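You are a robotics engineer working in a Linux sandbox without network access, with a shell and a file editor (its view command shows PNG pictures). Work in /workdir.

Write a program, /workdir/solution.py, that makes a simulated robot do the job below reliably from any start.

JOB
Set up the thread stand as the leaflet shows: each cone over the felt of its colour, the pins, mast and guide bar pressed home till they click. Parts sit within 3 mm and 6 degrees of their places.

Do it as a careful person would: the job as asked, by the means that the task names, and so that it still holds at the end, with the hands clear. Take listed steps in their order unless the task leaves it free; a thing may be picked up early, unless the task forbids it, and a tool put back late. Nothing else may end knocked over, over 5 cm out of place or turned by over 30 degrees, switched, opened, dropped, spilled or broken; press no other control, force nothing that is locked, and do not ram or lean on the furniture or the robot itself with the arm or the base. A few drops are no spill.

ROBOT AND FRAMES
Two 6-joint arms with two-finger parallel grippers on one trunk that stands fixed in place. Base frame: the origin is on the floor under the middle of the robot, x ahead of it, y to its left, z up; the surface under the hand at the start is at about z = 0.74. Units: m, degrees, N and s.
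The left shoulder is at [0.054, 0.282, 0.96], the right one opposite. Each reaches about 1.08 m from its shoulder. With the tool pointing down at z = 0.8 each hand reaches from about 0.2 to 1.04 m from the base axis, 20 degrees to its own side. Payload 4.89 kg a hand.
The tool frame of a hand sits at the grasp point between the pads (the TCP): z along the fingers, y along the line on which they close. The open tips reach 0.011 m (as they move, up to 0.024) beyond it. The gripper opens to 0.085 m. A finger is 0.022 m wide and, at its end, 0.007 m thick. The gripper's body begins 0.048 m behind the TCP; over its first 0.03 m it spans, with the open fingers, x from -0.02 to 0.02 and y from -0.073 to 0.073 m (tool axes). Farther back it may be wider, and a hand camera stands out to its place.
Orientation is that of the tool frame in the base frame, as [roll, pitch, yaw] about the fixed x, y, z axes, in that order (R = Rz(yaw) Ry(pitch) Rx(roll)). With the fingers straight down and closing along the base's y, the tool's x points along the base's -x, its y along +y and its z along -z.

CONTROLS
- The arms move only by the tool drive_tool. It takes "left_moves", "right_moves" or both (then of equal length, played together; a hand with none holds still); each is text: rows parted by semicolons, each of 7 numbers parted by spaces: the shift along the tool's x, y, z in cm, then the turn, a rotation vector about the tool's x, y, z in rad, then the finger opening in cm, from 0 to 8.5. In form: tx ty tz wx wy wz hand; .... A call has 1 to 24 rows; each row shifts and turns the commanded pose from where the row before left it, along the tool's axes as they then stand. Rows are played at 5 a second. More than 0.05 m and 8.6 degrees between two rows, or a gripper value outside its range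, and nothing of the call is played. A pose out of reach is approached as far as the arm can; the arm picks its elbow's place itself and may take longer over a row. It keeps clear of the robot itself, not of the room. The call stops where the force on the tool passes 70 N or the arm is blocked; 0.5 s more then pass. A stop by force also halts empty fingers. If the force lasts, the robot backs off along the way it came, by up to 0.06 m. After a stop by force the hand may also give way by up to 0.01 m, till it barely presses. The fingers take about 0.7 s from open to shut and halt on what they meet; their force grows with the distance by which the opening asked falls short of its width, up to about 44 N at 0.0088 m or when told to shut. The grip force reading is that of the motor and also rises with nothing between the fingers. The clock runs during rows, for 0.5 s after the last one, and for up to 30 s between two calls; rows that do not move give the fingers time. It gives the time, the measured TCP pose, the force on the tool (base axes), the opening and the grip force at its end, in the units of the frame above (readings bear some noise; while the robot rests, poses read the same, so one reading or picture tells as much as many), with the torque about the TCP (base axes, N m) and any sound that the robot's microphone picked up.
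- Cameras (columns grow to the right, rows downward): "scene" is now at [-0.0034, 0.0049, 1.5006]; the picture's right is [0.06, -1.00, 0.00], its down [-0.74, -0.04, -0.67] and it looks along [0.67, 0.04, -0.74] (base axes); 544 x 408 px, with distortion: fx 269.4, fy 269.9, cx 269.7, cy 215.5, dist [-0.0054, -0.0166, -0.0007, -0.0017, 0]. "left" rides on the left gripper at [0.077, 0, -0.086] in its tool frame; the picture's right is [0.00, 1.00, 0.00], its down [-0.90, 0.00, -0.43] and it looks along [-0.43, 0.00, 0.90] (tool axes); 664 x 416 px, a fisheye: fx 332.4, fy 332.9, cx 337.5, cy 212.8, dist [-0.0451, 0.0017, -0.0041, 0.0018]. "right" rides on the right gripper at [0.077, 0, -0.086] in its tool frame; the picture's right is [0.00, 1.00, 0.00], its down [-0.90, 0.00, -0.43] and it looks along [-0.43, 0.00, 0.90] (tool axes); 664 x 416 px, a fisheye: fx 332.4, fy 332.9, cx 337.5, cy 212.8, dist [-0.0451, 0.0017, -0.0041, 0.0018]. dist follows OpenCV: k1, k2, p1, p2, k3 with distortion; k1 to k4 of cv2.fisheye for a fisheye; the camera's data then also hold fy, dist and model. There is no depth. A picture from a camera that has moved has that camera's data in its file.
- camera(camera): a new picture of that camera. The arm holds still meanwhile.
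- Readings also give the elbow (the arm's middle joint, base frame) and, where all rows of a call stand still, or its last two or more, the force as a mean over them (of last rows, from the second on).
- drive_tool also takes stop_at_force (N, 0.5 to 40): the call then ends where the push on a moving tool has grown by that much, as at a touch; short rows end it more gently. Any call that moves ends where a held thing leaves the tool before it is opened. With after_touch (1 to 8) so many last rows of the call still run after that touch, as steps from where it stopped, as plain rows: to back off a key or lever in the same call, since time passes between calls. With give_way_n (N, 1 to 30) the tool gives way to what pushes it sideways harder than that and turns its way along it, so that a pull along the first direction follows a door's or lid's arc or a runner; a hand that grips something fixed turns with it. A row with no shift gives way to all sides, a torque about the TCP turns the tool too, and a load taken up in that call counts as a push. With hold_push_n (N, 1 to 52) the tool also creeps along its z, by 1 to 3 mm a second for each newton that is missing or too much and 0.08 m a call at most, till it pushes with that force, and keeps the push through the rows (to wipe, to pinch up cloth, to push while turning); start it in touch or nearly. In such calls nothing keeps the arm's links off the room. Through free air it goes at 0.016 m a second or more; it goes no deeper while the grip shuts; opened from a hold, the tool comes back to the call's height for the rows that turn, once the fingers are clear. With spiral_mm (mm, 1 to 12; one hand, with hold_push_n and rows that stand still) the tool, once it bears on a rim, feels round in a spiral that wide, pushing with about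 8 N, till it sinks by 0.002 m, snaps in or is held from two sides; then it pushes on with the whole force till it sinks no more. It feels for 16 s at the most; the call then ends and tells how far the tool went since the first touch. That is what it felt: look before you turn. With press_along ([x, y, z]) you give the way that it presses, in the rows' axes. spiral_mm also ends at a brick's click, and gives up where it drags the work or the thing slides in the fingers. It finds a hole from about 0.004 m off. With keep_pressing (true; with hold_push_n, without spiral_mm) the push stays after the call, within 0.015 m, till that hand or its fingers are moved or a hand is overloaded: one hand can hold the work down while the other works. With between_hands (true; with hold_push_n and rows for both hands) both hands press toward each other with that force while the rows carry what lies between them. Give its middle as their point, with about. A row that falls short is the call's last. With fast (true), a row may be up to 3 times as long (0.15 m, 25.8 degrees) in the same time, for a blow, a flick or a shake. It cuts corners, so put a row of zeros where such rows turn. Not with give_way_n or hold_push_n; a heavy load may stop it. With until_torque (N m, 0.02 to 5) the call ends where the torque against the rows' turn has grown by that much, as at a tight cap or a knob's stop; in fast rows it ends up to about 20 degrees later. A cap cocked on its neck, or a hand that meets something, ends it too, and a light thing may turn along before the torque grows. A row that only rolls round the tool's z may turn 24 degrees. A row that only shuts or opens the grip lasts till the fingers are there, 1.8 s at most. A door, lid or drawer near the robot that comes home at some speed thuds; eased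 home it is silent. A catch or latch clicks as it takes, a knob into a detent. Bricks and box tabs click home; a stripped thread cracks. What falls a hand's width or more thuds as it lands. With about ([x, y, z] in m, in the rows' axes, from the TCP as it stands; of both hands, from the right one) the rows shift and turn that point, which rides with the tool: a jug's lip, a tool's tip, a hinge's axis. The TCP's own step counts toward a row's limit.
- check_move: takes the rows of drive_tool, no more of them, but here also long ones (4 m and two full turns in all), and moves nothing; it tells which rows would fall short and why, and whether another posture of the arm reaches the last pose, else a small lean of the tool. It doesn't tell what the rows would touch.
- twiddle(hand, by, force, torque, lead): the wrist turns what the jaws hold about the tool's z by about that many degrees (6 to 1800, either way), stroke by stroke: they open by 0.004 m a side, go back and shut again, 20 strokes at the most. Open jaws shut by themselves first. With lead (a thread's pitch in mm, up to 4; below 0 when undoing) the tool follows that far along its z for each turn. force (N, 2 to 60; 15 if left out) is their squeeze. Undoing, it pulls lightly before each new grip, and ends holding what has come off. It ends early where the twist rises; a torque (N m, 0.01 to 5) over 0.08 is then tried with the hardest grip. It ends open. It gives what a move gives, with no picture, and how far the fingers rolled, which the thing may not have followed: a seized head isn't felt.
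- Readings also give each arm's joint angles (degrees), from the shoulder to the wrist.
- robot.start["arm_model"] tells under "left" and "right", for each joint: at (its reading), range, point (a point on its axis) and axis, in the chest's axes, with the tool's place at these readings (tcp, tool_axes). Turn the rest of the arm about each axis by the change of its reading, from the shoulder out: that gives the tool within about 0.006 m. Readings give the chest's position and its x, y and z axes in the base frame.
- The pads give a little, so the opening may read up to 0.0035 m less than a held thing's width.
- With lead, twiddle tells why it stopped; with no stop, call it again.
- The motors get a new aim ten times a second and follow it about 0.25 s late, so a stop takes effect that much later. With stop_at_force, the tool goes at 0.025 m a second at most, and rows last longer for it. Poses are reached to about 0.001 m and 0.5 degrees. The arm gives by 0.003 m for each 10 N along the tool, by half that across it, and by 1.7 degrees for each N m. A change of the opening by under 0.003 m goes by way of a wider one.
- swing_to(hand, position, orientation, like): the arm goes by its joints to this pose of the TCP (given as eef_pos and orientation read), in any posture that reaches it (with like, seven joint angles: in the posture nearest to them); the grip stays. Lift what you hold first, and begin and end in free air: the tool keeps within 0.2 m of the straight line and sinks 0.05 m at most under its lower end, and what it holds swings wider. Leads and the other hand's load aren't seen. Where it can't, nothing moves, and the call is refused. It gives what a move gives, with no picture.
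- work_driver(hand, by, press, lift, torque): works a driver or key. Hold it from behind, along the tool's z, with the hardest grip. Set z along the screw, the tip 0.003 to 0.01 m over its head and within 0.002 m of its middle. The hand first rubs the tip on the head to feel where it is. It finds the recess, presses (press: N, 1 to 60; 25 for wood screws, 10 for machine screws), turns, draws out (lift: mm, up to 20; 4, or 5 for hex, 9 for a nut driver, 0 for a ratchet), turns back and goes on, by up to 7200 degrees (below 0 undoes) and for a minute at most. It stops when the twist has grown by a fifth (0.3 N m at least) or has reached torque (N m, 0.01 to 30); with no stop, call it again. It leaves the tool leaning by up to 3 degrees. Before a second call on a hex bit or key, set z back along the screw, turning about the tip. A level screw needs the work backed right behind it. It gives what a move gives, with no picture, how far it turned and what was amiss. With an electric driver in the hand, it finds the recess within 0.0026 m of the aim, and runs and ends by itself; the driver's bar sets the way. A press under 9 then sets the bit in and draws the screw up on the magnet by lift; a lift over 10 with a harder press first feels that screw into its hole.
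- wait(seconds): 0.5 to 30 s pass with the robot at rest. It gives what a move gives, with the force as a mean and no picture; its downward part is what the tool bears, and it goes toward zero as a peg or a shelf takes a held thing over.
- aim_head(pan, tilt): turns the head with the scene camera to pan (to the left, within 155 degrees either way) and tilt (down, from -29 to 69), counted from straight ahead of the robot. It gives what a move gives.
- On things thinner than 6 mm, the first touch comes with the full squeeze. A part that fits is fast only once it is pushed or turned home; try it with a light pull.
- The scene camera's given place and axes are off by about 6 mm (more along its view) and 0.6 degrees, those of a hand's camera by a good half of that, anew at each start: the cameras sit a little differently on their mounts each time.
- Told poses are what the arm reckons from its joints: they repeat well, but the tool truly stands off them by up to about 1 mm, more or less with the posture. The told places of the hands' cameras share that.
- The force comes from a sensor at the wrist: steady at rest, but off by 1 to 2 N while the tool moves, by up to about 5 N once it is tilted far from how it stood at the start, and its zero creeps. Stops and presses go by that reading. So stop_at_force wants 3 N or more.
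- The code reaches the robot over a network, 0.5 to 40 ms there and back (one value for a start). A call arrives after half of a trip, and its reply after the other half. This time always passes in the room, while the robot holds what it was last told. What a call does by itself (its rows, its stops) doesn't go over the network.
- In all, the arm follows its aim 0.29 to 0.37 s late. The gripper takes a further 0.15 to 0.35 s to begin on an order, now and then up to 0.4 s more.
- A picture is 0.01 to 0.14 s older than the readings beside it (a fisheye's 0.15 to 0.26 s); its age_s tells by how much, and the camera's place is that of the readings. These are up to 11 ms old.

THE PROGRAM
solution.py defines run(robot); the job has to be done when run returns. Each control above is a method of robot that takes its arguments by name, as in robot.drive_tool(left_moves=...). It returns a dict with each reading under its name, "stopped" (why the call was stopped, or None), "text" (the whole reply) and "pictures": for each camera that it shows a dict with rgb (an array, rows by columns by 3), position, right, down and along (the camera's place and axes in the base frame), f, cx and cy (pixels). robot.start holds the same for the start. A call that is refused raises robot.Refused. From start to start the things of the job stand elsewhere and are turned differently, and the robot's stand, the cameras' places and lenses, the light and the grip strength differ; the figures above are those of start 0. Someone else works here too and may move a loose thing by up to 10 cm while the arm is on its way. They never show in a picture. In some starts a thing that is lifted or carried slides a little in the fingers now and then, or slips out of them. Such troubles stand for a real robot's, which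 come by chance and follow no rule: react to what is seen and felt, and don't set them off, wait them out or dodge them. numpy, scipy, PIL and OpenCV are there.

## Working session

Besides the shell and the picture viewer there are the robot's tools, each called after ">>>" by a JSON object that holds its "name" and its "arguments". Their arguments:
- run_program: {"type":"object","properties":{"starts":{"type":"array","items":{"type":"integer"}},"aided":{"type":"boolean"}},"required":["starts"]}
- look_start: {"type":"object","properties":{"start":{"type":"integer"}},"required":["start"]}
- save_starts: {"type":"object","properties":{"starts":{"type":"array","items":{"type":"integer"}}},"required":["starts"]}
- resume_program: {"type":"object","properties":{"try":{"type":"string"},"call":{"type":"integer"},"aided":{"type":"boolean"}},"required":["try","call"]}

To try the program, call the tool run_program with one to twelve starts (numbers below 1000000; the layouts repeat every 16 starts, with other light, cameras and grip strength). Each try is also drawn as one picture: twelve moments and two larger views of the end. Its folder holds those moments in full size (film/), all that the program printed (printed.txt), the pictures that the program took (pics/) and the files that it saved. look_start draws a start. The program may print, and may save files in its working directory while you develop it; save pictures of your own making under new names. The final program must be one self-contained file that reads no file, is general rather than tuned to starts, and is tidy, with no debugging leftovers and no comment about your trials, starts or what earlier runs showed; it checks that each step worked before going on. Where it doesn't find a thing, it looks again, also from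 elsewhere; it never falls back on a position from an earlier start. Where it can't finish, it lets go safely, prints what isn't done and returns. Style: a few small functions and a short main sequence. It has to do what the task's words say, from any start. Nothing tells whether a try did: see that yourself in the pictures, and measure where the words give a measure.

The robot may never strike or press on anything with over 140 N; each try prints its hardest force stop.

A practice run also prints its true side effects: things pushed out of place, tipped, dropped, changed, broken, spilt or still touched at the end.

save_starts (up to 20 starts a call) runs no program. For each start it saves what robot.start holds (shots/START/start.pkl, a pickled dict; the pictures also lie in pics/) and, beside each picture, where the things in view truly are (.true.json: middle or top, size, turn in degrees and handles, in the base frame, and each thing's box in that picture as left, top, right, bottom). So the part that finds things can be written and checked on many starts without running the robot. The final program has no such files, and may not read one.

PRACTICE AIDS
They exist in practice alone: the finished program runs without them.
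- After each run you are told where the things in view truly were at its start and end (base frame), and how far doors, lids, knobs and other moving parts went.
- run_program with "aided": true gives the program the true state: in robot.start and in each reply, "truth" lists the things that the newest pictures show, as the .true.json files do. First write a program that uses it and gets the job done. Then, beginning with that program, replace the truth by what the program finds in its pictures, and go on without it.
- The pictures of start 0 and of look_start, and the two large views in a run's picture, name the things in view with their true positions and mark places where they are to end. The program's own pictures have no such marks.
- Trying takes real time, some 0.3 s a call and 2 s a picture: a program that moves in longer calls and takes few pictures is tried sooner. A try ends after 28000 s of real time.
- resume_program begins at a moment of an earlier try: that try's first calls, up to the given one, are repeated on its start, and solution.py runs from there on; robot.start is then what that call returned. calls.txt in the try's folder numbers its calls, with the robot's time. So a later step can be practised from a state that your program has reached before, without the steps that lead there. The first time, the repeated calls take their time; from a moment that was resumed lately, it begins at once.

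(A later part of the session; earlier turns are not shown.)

View /workdir/runs/025_start160/film.png

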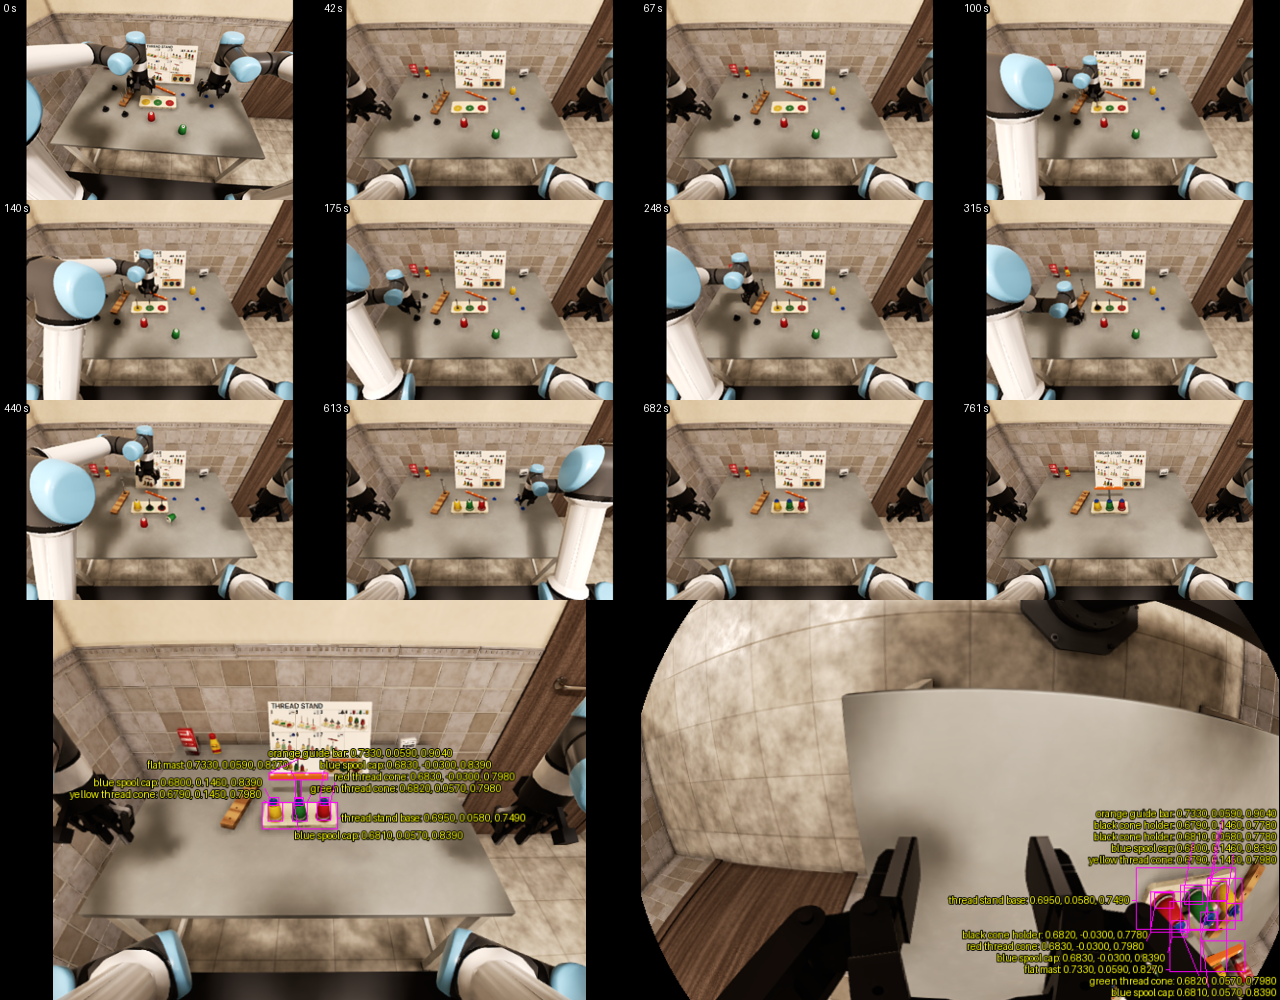

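```bash
cd /workdir && ls runs/025_start160 && cat runs/025_start160/printed.txt && head -5 runs/025_start160/calls.txt && grep -c -i snap runs/025_start*/calls.txt | tr '\n' ' '
```

```text
calls.txt
film
film.png
pics
printed.txt
solution.py
the holder slipped out of the fingers
the holder slipped out of the fingers
the green cone slipped out of the fingers
the red cone slipped out of the fingers
the stand is set up
1 1.1 s aim_head
2 4.0 s drive_tool
3 6.3 s drive_tool
4 6.3 s camera
5 16.2 s drive_tool
runs/025_start154/calls.txt:0 runs/025_start155/calls.txt:0 runs/025_start156/calls.txt:0 runs/025_start157/calls.txt:0 runs/025_start158/calls.txt:0 runs/025_start159/calls.txt:0 runs/025_start160/calls.txt:0 runs/025_start161/calls.txt:0 runs/025_start162/calls.txt:0 runs/025_start163/calls.txt:0 runs/025_start164/calls.txt:0 runs/025_start165/calls.txt:0 
```

>>> {"name": "run_program", "arguments": {"starts": [166,167,168,169,170,171,172,173,174,175,176,177]}}

```text
start 166: the program ran to its end; ended at 524 s after 312 calls; force stops 0; side effects: none; picture: runs/026_start166/film.png
truly, at the start (base frame, m): thread stand base middle [0.68, 0.128, 0.749], turned -87.0 degrees; black cone holder middle [0.526, 0.143, 0.757], turned -36.0 degrees; yellow thread cone middle [0.949, -0.167, 0.774], turned 126.0 degrees; blue spool cap middle [0.875, -0.043, 0.747], turned -176.0 degrees; black cone holder middle [0.419, 0.266, 0.757], turned 62.0 degrees; green thread cone middle [0.792, -0.122, 0.774], turned -105.0 degrees; blue spool cap middle [0.639, -0.068, 0.747], turned -29.0 degrees; black cone holder middle [0.567, 0.34, 0.757], turned 84.0 degrees; red thread cone middle [0.478, -0.001, 0.774], turned 62.0 degrees; blue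 spool cap middle [0.671, -0.165, 0.747], turned -104.0 degrees; spool pin middle [0.655, 0.321, 0.804], turned -80.0 degrees; spool pin middle [0.709, 0.33, 0.804], turned -80.0 degrees; spool pin middle [0.763, 0.339, 0.804], turned -80.0 degrees; flat mast middle [0.827, 0.35, 0.832], turned -80.0 degrees; orange guide bar middle [0.813, 0.073, 0.748], turned 80.0 degrees; wooden pin block middle [0.743, 0.336, 0.752], turned -80.0 degrees
truly, at the end (base frame, m): thread stand base middle [0.68, 0.127, 0.749], turned -87.0 degrees; black cone holder middle [0.671, 0.039, 0.778], turned -23.0 degrees; yellow thread cone middle [0.661, 0.214, 0.798], turned 160.0 degrees; blue spool cap middle [0.671, 0.039, 0.839], turned 172.0 degrees; black cone holder middle [0.661, 0.215, 0.778], turned 69.0 degrees; green thread cone middle [0.666, 0.127, 0.798], turned -71.0 degrees; blue spool cap middle [0.666, 0.127, 0.839], turned 21.0 degrees; black cone holder middle [0.666, 0.127, 0.778], turned 84.0 degrees; red thread cone middle [0.671, 0.039, 0.798], turned 50.0 degrees; blue spool cap middle [0.661, 0.214, 0.839], turned -70.0 degrees; spool pin middle [0.661, 0.215, 0.799], turned -87.0 degrees; spool pin middle [0.666, 0.127, 0.798], turned -87.0 degrees; flat mast middle [0.718, 0.13, 0.827], turned -87.0 degrees; orange guide bar middle [0.718, 0.13, 0.904], turned 93.0 degrees
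the holder slipped out of the fingers
the stand is set up

start 167: the program ran to its end; ended at 647 s after 369 calls; force stops 0; side effects: none; picture: runs/026_start167/film.png
truly, at the start (base frame, m): thread stand base middle [0.565, 0.025, 0.749], turned 151.0 degrees; black cone holder middle [0.854, 0.368, 0.757], turned -113.0 degrees; yellow thread cone middle [0.684, -0.31, 0.774], turned 47.0 degrees; blue spool cap middle [0.722, -0.217, 0.747], turned 0.0 degrees; black cone holder middle [0.747, 0.3, 0.757], turned -170.0 degrees; green thread cone middle [0.787, -0.113, 0.774], turned 91.0 degrees; blue spool cap middle [0.911, -0.143, 0.747], turned -108.0 degrees; black cone holder middle [1.044, 0.221, 0.757], turned 154.0 degrees; red thread cone middle [0.602, -0.189, 0.774], turned 149.0 degrees; blue spool cap middle [0.884, -0.063, 0.747], turned 140.0 degrees; spool pin middle [0.643, 0.21, 0.804], turned -88.0 degrees; spool pin middle [0.698, 0.212, 0.804], turned -88.0 degrees; spool pin middle [0.753, 0.214, 0.804], turned -88.0 degrees; flat mast middle [0.818, 0.216, 0.832], turned -88.0 degrees; orange guide bar middle [0.797, 0.057, 0.748], turned 86.0 degrees; wooden pin block middle [0.733, 0.213, 0.752], turned -88.0 degrees
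truly, at the end (base frame, m): thread stand base middle [0.565, 0.025, 0.749], turned 151.0 degrees; yellow thread cone middle [0.65, -0.005, 0.798], turned 78.0 degrees; blue spool cap middle [0.648, -0.005, 0.839], turned 77.0 degrees; black cone holder middle [0.649, -0.005, 0.778], turned -11.0 degrees; green thread cone middle [0.571, 0.037, 0.798], turned 93.0 degrees; blue spool cap middle [0.572, 0.038, 0.839], turned -62.0 degrees; black cone holder middle [0.495, 0.08, 0.778], turned -97.0 degrees; red thread cone middle [0.495, 0.08, 0.798], turned 149.0 degrees; blue spool cap middle [0.495, 0.08, 0.839], turned -174.0 degrees; spool pin middle [0.572, 0.038, 0.799], turned -14.0 degrees; spool pin middle [0.494, 0.08, 0.799], turned -30.0 degrees; flat mast middle [0.547, -0.008, 0.827], turned 151.0 degrees; orange guide bar middle [0.547, -0.008, 0.904], turned 151.0 degrees
the stand is set up

start 168: the program ran to its end; ended at 481 s after 310 calls; force stops 0; side effects: none; picture: runs/026_start168/film.png
truly, at the start (base frame, m): thread stand base middle [0.747, 0.078, 0.749], turned -89.0 degrees; black cone holder middle [0.517, 0.284, 0.757], turned -2.0 degrees; yellow thread cone middle [0.712, -0.124, 0.774], turned -99.0 degrees; blue spool cap middle [0.806, -0.217, 0.747], turned -65.0 degrees; black cone holder middle [0.815, 0.427, 0.757], turned 178.0 degrees; green thread cone middle [0.904, 0.198, 0.774], turned 108.0 degrees; blue spool cap middle [0.534, -0.003, 0.747], turned 93.0 degrees; black cone holder middle [0.589, 0.27, 0.757], turned -114.0 degrees; red thread cone middle [0.547, 0.105, 0.774], turned -26.0 degrees; blue spool cap middle [0.647, -0.009, 0.747], turned -90.0 degrees; spool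 pin middle [0.73, 0.351, 0.804], turned -106.0 degrees; spool pin middle [0.783, 0.336, 0.804], turned -106.0 degrees; spool pin middle [0.836, 0.32, 0.804], turned -106.0 degrees; flat mast middle [0.898, 0.302, 0.832], turned -106.0 degrees; orange guide bar middle [0.892, 0.044, 0.748], turned 91.0 degrees; wooden pin block middle [0.816, 0.326, 0.752], turned -106.0 degrees
truly, at the end (base frame, m): thread stand base middle [0.747, 0.078, 0.749], turned -89.0 degrees; black cone holder middle [0.731, 0.166, 0.778], turned -4.0 degrees; yellow thread cone middle [0.731, 0.165, 0.798], turned -97.0 degrees; blue spool cap middle [0.735, -0.01, 0.839], turned -67.0 degrees; black cone holder middle [0.735, -0.01, 0.778], turned 157.0 degrees; green thread cone middle [0.734, 0.078, 0.798], turned 93.0 degrees; blue spool cap middle [0.733, 0.078, 0.839], turned 124.0 degrees; black cone holder middle [0.733, 0.078, 0.778], turned -109.0 degrees; red thread cone middle [0.735, -0.01, 0.798], turned -56.0 degrees; blue spool cap middle [0.732, 0.166, 0.839], turned -69.0 degrees; spool pin middle [0.731, 0.166, 0.799], turned -104.0 degrees; spool pin middle [0.733, 0.078, 0.799], turned -104.0 degrees; flat mast middle [0.785, 0.079, 0.827], turned -89.0 degrees; orange guide bar middle [0.785, 0.079, 0.904], turned 91.0 degrees
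the stand is set up

start 169: the program ran to its end; ended at 519 s after 295 calls; force stops 0; side effects: none; picture: runs/026_start169/film.png
truly, at the start (base frame, m): thread stand base middle [0.674, -0.135, 0.749], turned 175.0 degrees; black cone holder middle [0.667, 0.101, 0.757], turned -93.0 degrees; yellow thread cone middle [0.854, -0.451, 0.774], turned -126.0 degrees; blue spool cap middle [0.587, -0.287, 0.747], turned 23.0 degrees; black cone holder middle [0.897, 0.31, 0.757], turned 138.0 degrees; green thread cone middle [0.694, -0.259, 0.774], turned 7.0 degrees; blue spool cap middle [0.964, -0.205, 0.747], turned -13.0 degrees; black cone holder middle [0.774, 0.279, 0.757], turned 158.0 degrees; red thread cone middle [0.807, -0.355, 0.774], turned 53.0 degrees; blue spool cap middle [0.709, -0.383, 0.747], turned 19.0 degrees; spool pin middle [0.756, 0.162, 0.804], turned -120.0 degrees; spool pin middle [0.804, 0.134, 0.804], turned -120.0 degrees; spool pin middle [0.851, 0.107, 0.804], turned -120.0 degrees; flat mast middle [0.908, 0.074, 0.832], turned -120.0 degrees; orange guide bar middle [0.878, -0.123, 0.748], turned -92.0 degrees; wooden pin block middle [0.834, 0.117, 0.752], turned -120.0 degrees
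truly, at the end (base frame, m): thread stand base middle [0.674, -0.135, 0.749], turned 175.0 degrees; black cone holder middle [0.763, -0.128, 0.778], turned -31.0 degrees; yellow thread cone middle [0.763, -0.129, 0.798], turned -72.0 degrees; blue spool cap middle [0.763, -0.129, 0.839], turned 108.0 degrees; black cone holder middle [0.588, -0.113, 0.778], turned 45.0 degrees; green thread cone middle [0.677, -0.121, 0.798], turned 47.0 degrees; blue spool cap middle [0.588, -0.113, 0.839], turned 70.0 degrees; black cone holder middle [0.676, -0.121, 0.778], turned 63.0 degrees; red thread cone middle [0.589, -0.114, 0.798], turned 94.0 degrees; blue spool cap middle [0.676, -0.121, 0.839], turned 119.0 degrees; spool pin middle [0.763, -0.129, 0.798], turned 160.0 degrees; spool pin middle [0.676, -0.121, 0.798], turned 159.0 degrees; spool pin middle [0.588, -0.113, 0.798], turned 174.0 degrees; flat mast middle [0.671, -0.173, 0.827], turned 175.0 degrees; orange guide bar middle [0.671, -0.173, 0.904], turned 175.0 degrees
the stand is set up

start 170: the program ran to its end; ended at 491 s after 295 calls; force stops 0; side effects: none; picture: runs/026_start170/film.png
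truly, at the start (base frame, m): thread stand base middle [0.654, 0.058, 0.749], turned -84.0 degrees; black cone holder middle [0.446, 0.177, 0.757], turned -104.0 degrees; yellow thread cone middle [0.867, 0.19, 0.774], turned 69.0 degrees; blue spool cap middle [0.678, -0.184, 0.747], turned 100.0 degrees; black cone holder middle [0.601, 0.369, 0.757], turned -170.0 degrees; green thread cone middle [0.54, -0.199, 0.774], turned 35.0 degrees; blue spool cap middle [0.796, -0.297, 0.747], turned 36.0 degrees; black cone holder middle [0.884, 0.375, 0.757], turned -177.0 degrees; red thread cone middle [0.848, -0.121, 0.774], turned 60.0 degrees; blue spool cap middle [0.494, -0.043, 0.747], turned -43.0 degrees; spool pin middle [0.609, 0.277, 0.804], turned -90.0 degrees; spool pin middle [0.664, 0.277, 0.804], turned -90.0 degrees; spool pin middle [0.719, 0.277, 0.804], turned -90.0 degrees; flat mast middle [0.784, 0.278, 0.832], turned -90.0 degrees; orange guide bar middle [0.825, 0.049, 0.748], turned 48.0 degrees; wooden pin block middle [0.699, 0.277, 0.752], turned -90.0 degrees
truly, at the end (base frame, m): thread stand base middle [0.654, 0.058, 0.749], turned -84.0 degrees; black cone holder middle [0.64, 0.056, 0.778], turned -151.0 degrees; yellow thread cone middle [0.631, 0.144, 0.798], turned 45.0 degrees; blue spool cap middle [0.64, 0.056, 0.839], turned 91.0 degrees; black cone holder middle [0.632, 0.144, 0.778], turned 179.0 degrees; green thread cone middle [0.641, 0.057, 0.798], turned 41.0 degrees; blue spool cap middle [0.649, -0.031, 0.839], turned 42.0 degrees; black cone holder middle [0.649, -0.031, 0.778], turned -169.0 degrees; red thread cone middle [0.65, -0.031, 0.798], turned 96.0 degrees; blue spool cap middle [0.632, 0.144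, 0.839], turned -7.0 degrees; spool pin middle [0.631, 0.144, 0.799], turned -85.0 degrees; spool pin middle [0.64, 0.057, 0.798], turned -84.0 degrees; flat mast middle [0.692, 0.062, 0.827], turned -84.0 degrees; orange guide bar middle [0.692, 0.062, 0.904], turned -84.0 degrees
the stand is set up

start 171: the program ran to its end; ended at 598 s after 350 calls; force stops 0; side effects: none; picture: runs/026_start171/film.png
truly, at the start (base frame, m): thread stand base middle [0.72, -0.05, 0.749], turned -90.0 degrees; black cone holder middle [0.557, -0.038, 0.757], turned 28.0 degrees; yellow thread cone middle [0.862, -0.301, 0.774], turned 178.0 degrees; blue spool cap middle [0.831, -0.161, 0.747], turned -69.0 degrees; black cone holder middle [0.617, 0.315, 0.757], turned 101.0 degrees; green thread cone middle [0.629, -0.45, 0.774], turned -102.0 degrees; blue spool cap middle [0.557, -0.249, 0.747], turned -150.0 degrees; black cone holder middle [0.856, -0.042, 0.757], turned 174.0 degrees; red thread cone middle [0.577, -0.149, 0.774], turned -119.0 degrees; blue spool cap middle [0.924, -0.321, 0.747], turned 5.0 degrees; spool pin middle [0.679, 0.163, 0.804], turned -83.0 degrees; spool pin middle [0.734, 0.17, 0.804], turned -83.0 degrees; spool pin middle [0.789, 0.177, 0.804], turned -83.0 degrees; flat mast middle [0.853, 0.185, 0.832], turned -83.0 degrees; orange guide bar middle [0.929, -0.077, 0.748], turned 87.0 degrees; wooden pin block middle [0.769, 0.175, 0.752], turned -83.0 degrees
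truly, at the end (base frame, m): thread stand base middle [0.72, -0.05, 0.749], turned -90.0 degrees; black cone holder middle [0.706, 0.038, 0.778], turned 68.0 degrees; yellow thread cone middle [0.706, 0.038, 0.798], turned -152.0 degrees; blue spool cap middle [0.707, -0.05, 0.839], turned -83.0 degrees; green thread cone middle [0.707, -0.051, 0.798], turned -42.0 degrees; blue spool cap middle [0.707, 0.038, 0.839], turned -109.0 degrees; black cone holder middle [0.706, -0.138, 0.778], turned 158.0 degrees; red thread cone middle [0.706, -0.138, 0.798], turned -118.0 degrees; blue spool cap middle [0.706, -0.138, 0.839], turned 11.0 degrees; spool pin middle [0.706, 0.038, 0.799], turned -76.0 degrees; spool pin middle [0.706, -0.05, 0.799], turned -75.0 degrees; spool pin middle [0.706, -0.138, 0.798], turned -90.0 degrees; flat mast middle [0.758, -0.05, 0.827], turned -90.0 degrees; orange guide bar middle [0.758, -0.05, 0.904], turned 90.0 degrees
the stand is set up

start 172: the program ran to its end; ended at 513 s after 293 calls; force stops 0; side effects: none; picture: runs/026_start172/film.png
truly, at the start (base frame, m): thread stand base middle [0.733, 0.09, 0.749], turned 180.0 degrees; black cone holder middle [1.025, 0.325, 0.757], turned -103.0 degrees; yellow thread cone middle [0.637, -0.342, 0.774], turned 179.0 degrees; blue spool cap middle [0.798, -0.25, 0.747], turned -126.0 degrees; black cone holder middle [0.641, 0.278, 0.757], turned 33.0 degrees; green thread cone middle [0.763, -0.363, 0.774], turned 64.0 degrees; blue spool cap middle [0.771, -0.189, 0.747], turned 24.0 degrees; black cone holder middle [0.931, 0.037, 0.757], turned 174.0 degrees; red thread cone middle [0.927, -0.048, 0.774], turned 37.0 degrees; blue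 spool cap middle [0.88, -0.214, 0.747], turned -174.0 degrees; spool pin middle [0.751, 0.199, 0.804], turned -90.0 degrees; spool pin middle [0.806, 0.198, 0.804], turned -90.0 degrees; spool pin middle [0.861, 0.198, 0.804], turned -90.0 degrees; flat mast middle [0.926, 0.198, 0.832], turned -90.0 degrees; orange guide bar middle [0.727, -0.064, 0.748], turned 165.0 degrees; wooden pin block middle [0.841, 0.198, 0.752], turned -90.0 degrees
truly, at the end (base frame, m): thread stand base middle [0.733, 0.09, 0.749], turned 180.0 degrees; black cone holder middle [0.645, 0.105, 0.778], turned 159.0 degrees; yellow thread cone middle [0.821, 0.103, 0.798], turned -152.0 degrees; blue spool cap middle [0.733, 0.106, 0.839], turned -31.0 degrees; black cone holder middle [0.821, 0.103, 0.778], turned -64.0 degrees; green thread cone middle [0.734, 0.105, 0.798], turned 108.0 degrees; blue spool cap middle [0.821, 0.104, 0.839], turned -12.0 degrees; black cone holder middle [0.733, 0.105, 0.778], turned 149.0 degrees; red thread cone middle [0.645, 0.105, 0.798], turned 81.0 degrees; blue spool cap middle [0.645, 0.105, 0.839], turned -84.0 degrees; spool pin middle [0.733, 0.105, 0.799], turned -180.0 degrees; spool pin middle [0.645, 0.105, 0.798], turned 179.0 degrees; flat mast middle [0.733, 0.052, 0.827], turned 180.0 degrees; orange guide bar middle [0.733, 0.052, 0.904], turned 180.0 degrees
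the stand is set up

start 173: the program ran to its end; ended at 604 s after 346 calls; force stops 0; side effects: none; picture: runs/026_start173/film.png
truly, at the start (base frame, m): thread stand base middle [0.635, 0.031, 0.749], turned -95.0 degrees; black cone holder middle [0.502, 0.365, 0.757], turned 81.0 degrees; yellow thread cone middle [0.569, -0.203, 0.774], turned 177.0 degrees; blue spool cap middle [0.655, -0.199, 0.747], turned 53.0 degrees; black cone holder middle [0.582, 0.317, 0.757], turned -43.0 degrees; green thread cone middle [0.485, -0.071, 0.774], turned 86.0 degrees; blue spool cap middle [0.796, -0.254, 0.747], turned -105.0 degrees; black cone holder middle [0.829, 0.185, 0.757], turned 78.0 degrees; red thread cone middle [0.482, 0.095, 0.774], turned 61.0 degrees; blue spool cap middle [0.842, -0.189, 0.747], turned 42.0 degrees; spool pin middle [0.539, 0.24, 0.804], turned -96.0 degrees; spool pin middle [0.594, 0.234, 0.804], turned -96.0 degrees; spool pin middle [0.648, 0.228, 0.804], turned -96.0 degrees; flat mast middle [0.713, 0.221, 0.832], turned -96.0 degrees; orange guide bar middle [0.754, -0.047, 0.748], turned 81.0 degrees; wooden pin block middle [0.628, 0.23, 0.752], turned -96.0 degrees
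truly, at the end (base frame, m): thread stand base middle [0.634, 0.031, 0.749], turned -94.0 degrees; black cone holder middle [0.627, 0.12, 0.778], turned 66.0 degrees; yellow thread cone middle [0.628, 0.119, 0.798], turned -178.0 degrees; blue spool cap middle [0.627, 0.12, 0.839], turned 78.0 degrees; black cone holder middle [0.621, 0.032, 0.778], turned -96.0 degrees; green thread cone middle [0.621, 0.032, 0.798], turned 96.0 degrees; blue spool cap middle [0.614, -0.056, 0.839], turned -110.0 degrees; black cone holder middle [0.614, -0.056, 0.778], turned 63.0 degrees; red thread cone middle [0.615, -0.055, 0.798], turned 56.0 degrees; blue spool cap middle [0.621, 0.031, 0.839], turned 38.0 degrees; spool pin middle [0.627, 0.12, 0.798], turned -95.0 degrees; spool pin middle [0.621, 0.032, 0.799], turned -95.0 degrees; spool pin middle [0.614, -0.056, 0.799], turned -96.0 degrees; flat mast middle [0.672, 0.028, 0.827], turned -94.0 degrees; orange guide bar middle [0.672, 0.028, 0.904], turned 85.0 degrees; wooden pin block middle [0.629, 0.23, 0.752], turned -97.0 degrees
the holder slipped out of the fingers
the holder slipped out of the fingers
the stand is set up

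start 174: the program ran to its end; ended at 509 s after 315 calls; force stops 0; side effects: none; picture: runs/026_start174/film.png
truly, at the start (base frame, m): thread stand base middle [0.754, -0.003, 0.749], turned -89.0 degrees; black cone holder middle [0.631, -0.002, 0.757], turned 149.0 degrees; yellow thread cone middle [0.596, -0.23, 0.774], turned 159.0 degrees; blue spool cap middle [0.759, -0.4, 0.747], turned -152.0 degrees; black cone holder middle [0.579, 0.349, 0.757], turned -102.0 degrees; green thread cone middle [0.893, -0.141, 0.774], turned -110.0 degrees; blue spool cap middle [0.909, -0.25, 0.747], turned -178.0 degrees; black cone holder middle [0.487, 0.228, 0.757], turned 99.0 degrees; red thread cone middle [0.748, -0.29, 0.774], turned 167.0 degrees; blue spool cap middle [0.625, -0.157, 0.747], turned -114.0 degrees; spool pin middle [0.684, 0.252, 0.804], turned -95.0 degrees; spool pin middle [0.739, 0.247, 0.804], turned -95.0 degrees; spool pin middle [0.794, 0.242, 0.804], turned -95.0 degrees; flat mast middle [0.859, 0.236, 0.832], turned -95.0 degrees; orange guide bar middle [0.873, 0.025, 0.748], turned 76.0 degrees; wooden pin block middle [0.774, 0.244, 0.752], turned -95.0 degrees
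truly, at the end (base frame, m): thread stand base middle [0.754, -0.003, 0.749], turned -89.0 degrees; black cone holder middle [0.742, -0.091, 0.778], turned 113.0 degrees; yellow thread cone middle [0.737, 0.086, 0.798], turned -171.0 degrees; blue spool cap middle [0.74, -0.003, 0.839], turned -136.0 degrees; black cone holder middle [0.74, -0.003, 0.778], turned -108.0 degrees; green thread cone middle [0.74, -0.003, 0.798], turned -78.0 degrees; blue spool cap middle [0.743, -0.091, 0.839], turned -176.0 degrees; black cone holder middle [0.738, 0.085, 0.778], turned 110.0 degrees; red thread cone middle [0.744, -0.092, 0.798], turned -148.0 degrees; blue spool cap middle [0.738, 0.085, 0.839], turned -81.0 degrees; spool pin middle [0.738, 0.085, 0.798], turned -89.0 degrees; spool pin middle [0.74, -0.003, 0.799], turned -89.0 degrees; flat mast middle [0.792, -0.002, 0.827], turned -89.0 degrees; orange guide bar middle [0.792, -0.002, 0.904], turned 92.0 degrees
the stand is set up

start 175: the program ran to its end; ended at 503 s after 297 calls; force stops 0; side effects: none; picture: runs/026_start175/film.png
truly, at the start (base frame, m): thread stand base middle [0.491, 0.145, 0.749], turned -23.0 degrees; black cone holder middle [0.846, 0.183, 0.757], turned -117.0 degrees; yellow thread cone middle [0.811, 0.038, 0.774], turned -128.0 degrees; blue spool cap middle [0.823, -0.15, 0.747], turned -36.0 degrees; black cone holder middle [0.826, 0.319, 0.757], turned 39.0 degrees; green thread cone middle [0.622, -0.321, 0.774], turned -172.0 degrees; blue spool cap middle [0.61, -0.002, 0.747], turned -156.0 degrees; black cone holder middle [0.768, 0.498, 0.757], turned 26.0 degrees; red thread cone middle [0.679, -0.128, 0.774], turned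 108.0 degrees; blue spool cap middle [0.562, -0.145, 0.747], turned -135.0 degrees; spool pin middle [0.556, 0.326, 0.804], turned -89.0 degrees; spool pin middle [0.611, 0.327, 0.804], turned -89.0 degrees; spool pin middle [0.666, 0.328, 0.804], turned -89.0 degrees; flat mast middle [0.731, 0.33, 0.832], turned -89.0 degrees; orange guide bar middle [0.711, 0.103, 0.748], turned -75.0 degrees; wooden pin block middle [0.646, 0.328, 0.752], turned -89.0 degrees
truly, at the end (base frame, m): thread stand base middle [0.491, 0.145, 0.749], turned -23.0 degrees; black cone holder middle [0.566, 0.098, 0.778], turned -46.0 degrees; yellow thread cone middle [0.405, 0.167, 0.798], turned -107.0 degrees; blue spool cap middle [0.567, 0.099, 0.839], turned 15.0 degrees; black cone holder middle [0.404, 0.167, 0.778], turned 83.0 degrees; green thread cone middle [0.485, 0.132, 0.798], turned -150.0 degrees; blue spool cap middle [0.486, 0.132, 0.839], turned -165.0 degrees; black cone holder middle [0.485, 0.133, 0.778], turned 86.0 degrees; red thread cone middle [0.566, 0.098, 0.798], turned 115.0 degrees; blue spool cap middle [0.405, 0.167, 0.839], turned -91.0 degrees; spool pin middle [0.404, 0.167, 0.799], turned -23.0 degrees; spool pin middle [0.485, 0.132, 0.799], turned -23.0 degrees; flat mast middle [0.506, 0.18, 0.827], turned -23.0 degrees; orange guide bar middle [0.506, 0.18, 0.904], turned -23.0 degrees; wooden pin block middle [0.646, 0.329, 0.752], turned -89.0 degrees
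the stand is set up

start 176: the program ran to its end; ended at 489 s after 294 calls; force stops 0; side effects: none; picture: runs/026_start176/film.png
truly, at the start (base frame, m): thread stand base middle [0.695, 0.058, 0.749], turned -89.0 degrees; black cone holder middle [0.826, 0.428, 0.757], turned -139.0 degrees; yellow thread cone middle [0.86, -0.289, 0.774], turned -164.0 degrees; blue spool cap middle [0.69, -0.341, 0.747], turned 16.0 degrees; black cone holder middle [0.565, 0.278, 0.757], turned -143.0 degrees; green thread cone middle [0.454, -0.112, 0.774], turned 33.0 degrees; blue spool cap middle [0.794, -0.134, 0.747], turned 12.0 degrees; black cone holder middle [0.599, 0.426, 0.757], turned -102.0 degrees; red thread cone middle [0.538, 0.09, 0.774], turned 180.0 degrees; blue spool cap middle [0.789, -0.317, 0.747], turned -66.0 degrees; spool pin middle [0.666, 0.308, 0.804], turned -104.0 degrees; spool pin middle [0.719, 0.294, 0.804], turned -104.0 degrees; spool pin middle [0.772, 0.281, 0.804], turned -104.0 degrees; flat mast middle [0.835, 0.264, 0.832], turned -104.0 degrees; orange guide bar middle [0.833, 0.015, 0.748], turned -119.0 degrees; wooden pin block middle [0.753, 0.286, 0.752], turned -104.0 degrees
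truly, at the end (base frame, m): thread stand base middle [0.695, 0.058, 0.749], turned -89.0 degrees; black cone holder middle [0.682, -0.03, 0.778], turned -158.0 degrees; yellow thread cone middle [0.681, 0.145, 0.798], turned -131.0 degrees; blue spool cap middle [0.68, 0.146, 0.839], turned 19.0 degrees; black cone holder middle [0.681, 0.058, 0.778], turned -146.0 degrees; green thread cone middle [0.682, 0.058, 0.798], turned 65.0 degrees; blue spool cap middle [0.682, 0.058, 0.839], turned -2.0 degrees; black cone holder middle [0.68, 0.146, 0.778], turned -108.0 degrees; red thread cone middle [0.682, -0.03, 0.798], turned 151.0 degrees; blue spool cap middle [0.682, -0.03, 0.839], turned -67.0 degrees; spool pin middle [0.68, 0.146, 0.799], turned -104.0 degrees; spool pin middle [0.681, 0.058, 0.799], turned -104.0 degrees; spool pin middle [0.682, -0.03, 0.799], turned -88.0 degrees; flat mast middle [0.733, 0.059, 0.827], turned -89.0 degrees; orange guide bar middle [0.733, 0.059, 0.904], turned -89.0 degrees
the stand is set up

start 177: the program ran to its end; ended at 812 s after 398 calls; force stops 0; side effects: none; picture: runs/026_start177/film.png
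truly, at the start (base frame, m): thread stand base middle [0.648, 0.089, 0.749], turned 24.0 degrees; black cone holder middle [0.551, 0.247, 0.757], turned 124.0 degrees; yellow thread cone middle [0.946, -0.047, 0.774], turned 36.0 degrees; blue spool cap middle [1.044, -0.192, 0.747], turned -74.0 degrees; black cone holder middle [0.672, 0.457, 0.757], turned -12.0 degrees; green thread cone middle [0.688, -0.274, 0.774], turned 101.0 degrees; blue spool cap middle [0.866, 0.015, 0.747], turned 45.0 degrees; black cone holder middle [0.844, 0.432, 0.757], turned -120.0 degrees; red thread cone middle [0.643, -0.129, 0.774], turned 33.0 degrees; blue spool cap middle [0.865, -0.179, 0.747], turned 152.0 degrees; spool pin middle [0.735, 0.314, 0.804], turned -82.0 degrees; spool pin middle [0.79, 0.321, 0.804], turned -82.0 degrees; spool pin middle [0.844, 0.329, 0.804], turned -82.0 degrees; flat mast middle [0.909, 0.338, 0.832], turned -82.0 degrees; orange guide bar middle [0.929, 0.116, 0.748], turned -147.0 degrees; wooden pin block middle [0.825, 0.326, 0.752], turned -82.0 degrees
truly, at the end (base frame, m): thread stand base middle [0.648, 0.09, 0.749], turned 24.0 degrees; black cone holder middle [0.653, 0.076, 0.778], turned 50.0 degrees; yellow thread cone middle [0.574, 0.042, 0.798], turned 106.0 degrees; blue spool cap middle [0.733, 0.113, 0.839], turned 25.0 degrees; black cone holder middle [0.573, 0.041, 0.778], turned -86.0 degrees; green thread cone middle [0.654, 0.077, 0.798], turned 170.0 degrees; blue spool cap middle [0.573, 0.04, 0.839], turned 24.0 degrees; black cone holder middle [0.734, 0.112, 0.778], turned 159.0 degrees; red thread cone middle [0.735, 0.112, 0.798], turned 42.0 degrees; blue spool cap middle [0.654, 0.077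, 0.839], turned -108.0 degrees; spool pin middle [0.573, 0.041, 0.799], turned -156.0 degrees; spool pin middle [0.654, 0.077, 0.799], turned -40.0 degrees; flat mast middle [0.632, 0.124, 0.827], turned -156.0 degrees; orange guide bar middle [0.632, 0.124, 0.904], turned -156.0 degrees
the pin slipped out of the fingers
the pin slipped out of the fingers
the pin slipped out of the fingers
the stand is set up
```

```bash
cd /workdir && md5sum solution.py sol_final_d.py runs/02[56]_start*/solution.py | cut -d' ' -f1 | sort | uniq -c && grep -c slipped runs/02[56]_start*/printed.txt | grep -v ':0' ; cat runs/02[56]_start*/printed.txt | sort | uniq -c; grep -n -i -E "start [0-9]|trial|debug|truth|pickle|open\(" solution.py; ls runs/026_start177/film | tail -4; python3 - <<'EOF'
import glob,cv2,numpy as np
ims=[]
for d in sorted(glob.glob('/workdir/runs/02[56]_start*')):
    film=cv2.imread(d+'/film.png'); im=film[400:600,987:1253]
    fs=sorted(glob.glob(d+'/film/*'))
    full=[cv2.imread(f) for f in fs if 'scene' in f or True]
    full=[f for f in full if f is not None and abs(f.shape[1]/f.shape[0]-4/3)<0.02]
    im=full[-1]; h,w=im.shape[:2]
    im=cv2.resize(im[int(.33*h):int(.75*h),int(.3*w):int(.7*w)],(300,236),interpolation=cv2.INTER_CUBIC)
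    cv2.putText(im,d[-3:],(4,20),0,0.7,(0,255,255),2); ims.append(im)
cv2.imwrite('/workdir/ends.png',np.vstack([np.hstack(ims[i:i+6]) for i in range(0,24,6)]))
EOF
```

```text
     26 840c988f2580b45edb11cd63b2f7f846
runs/025_start158/printed.txt:1
runs/025_start160/printed.txt:4
runs/025_start165/printed.txt:1
runs/026_start166/printed.txt:1
runs/026_start173/printed.txt:2
runs/026_start177/printed.txt:3
      1 the cap slipped out of the fingers
      1 the green cone slipped out of the fingers
      5 the holder slipped out of the fingers
      3 the pin slipped out of the fingers
      1 the red cone slipped out of the fingers
     24 the stand is set up
      1 the yellow cone slipped out of the fingers
08_394s.png
09_542s.png
10_671s.png
11_812s.pngTraceback (most recent call last):
  File "<stdin>", line 8, in <module>
IndexError: list index out of range
```

View /workdir/ends.png

```text
The path /workdir/ends.png does not exist. Please provide a valid path.
```

```bash
cd /workdir && python3 - <<'EOF'
import glob,cv2,numpy as np
ims=[]
for d in sorted(glob.glob('/workdir/runs/02[56]_start*')):
    im=cv2.imread(sorted(glob.glob(d+'/film/*'))[-1]); h,w=im.shape[:2]
    if not ims: print(im.shape)
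    c=w//2; s=int(h*0.27)
    im=cv2.resize(im[int(.33*h):int(.75*h),c-s:c+s],(300,236),interpolation=cv2.INTER_CUBIC)
    cv2.putText(im,d[-3:],(4,20),0,0.7,(0,255,255),2); ims.append(im)
cv2.imwrite('/workdir/ends.png',np.vstack([np.hstack(ims[i:i+6]) for i in range(0,24,6)]))
EOF
```

```text
(400, 640, 3)
```

View /workdir/ends.png

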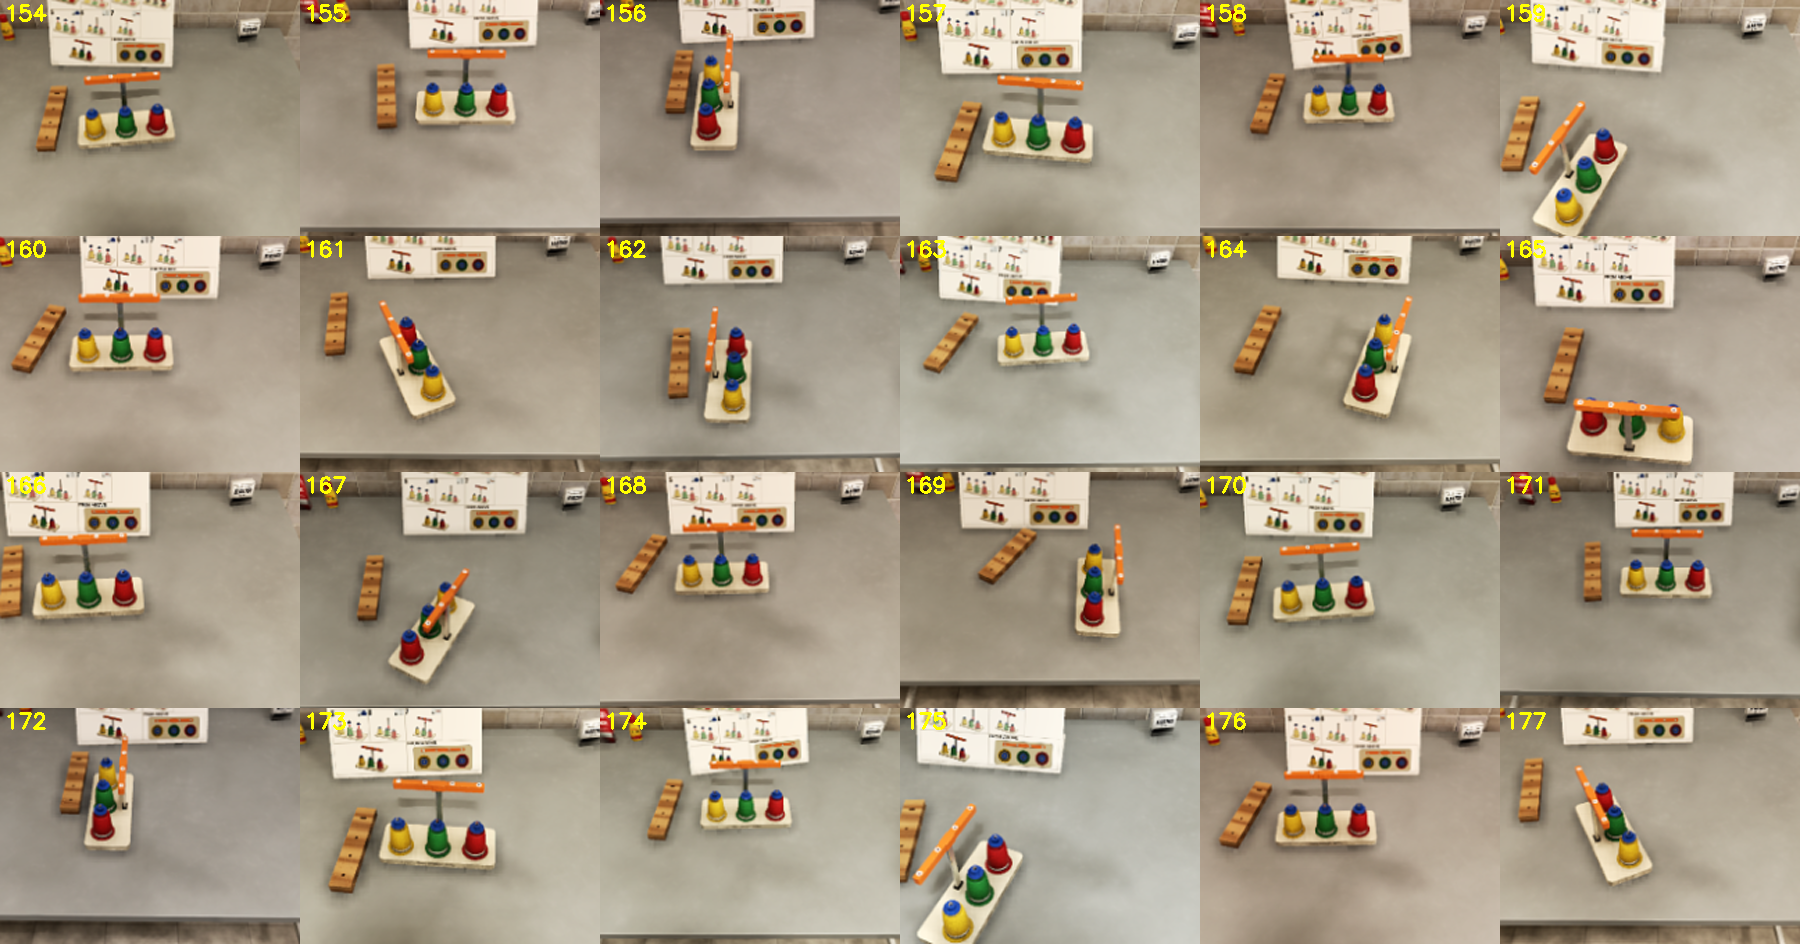

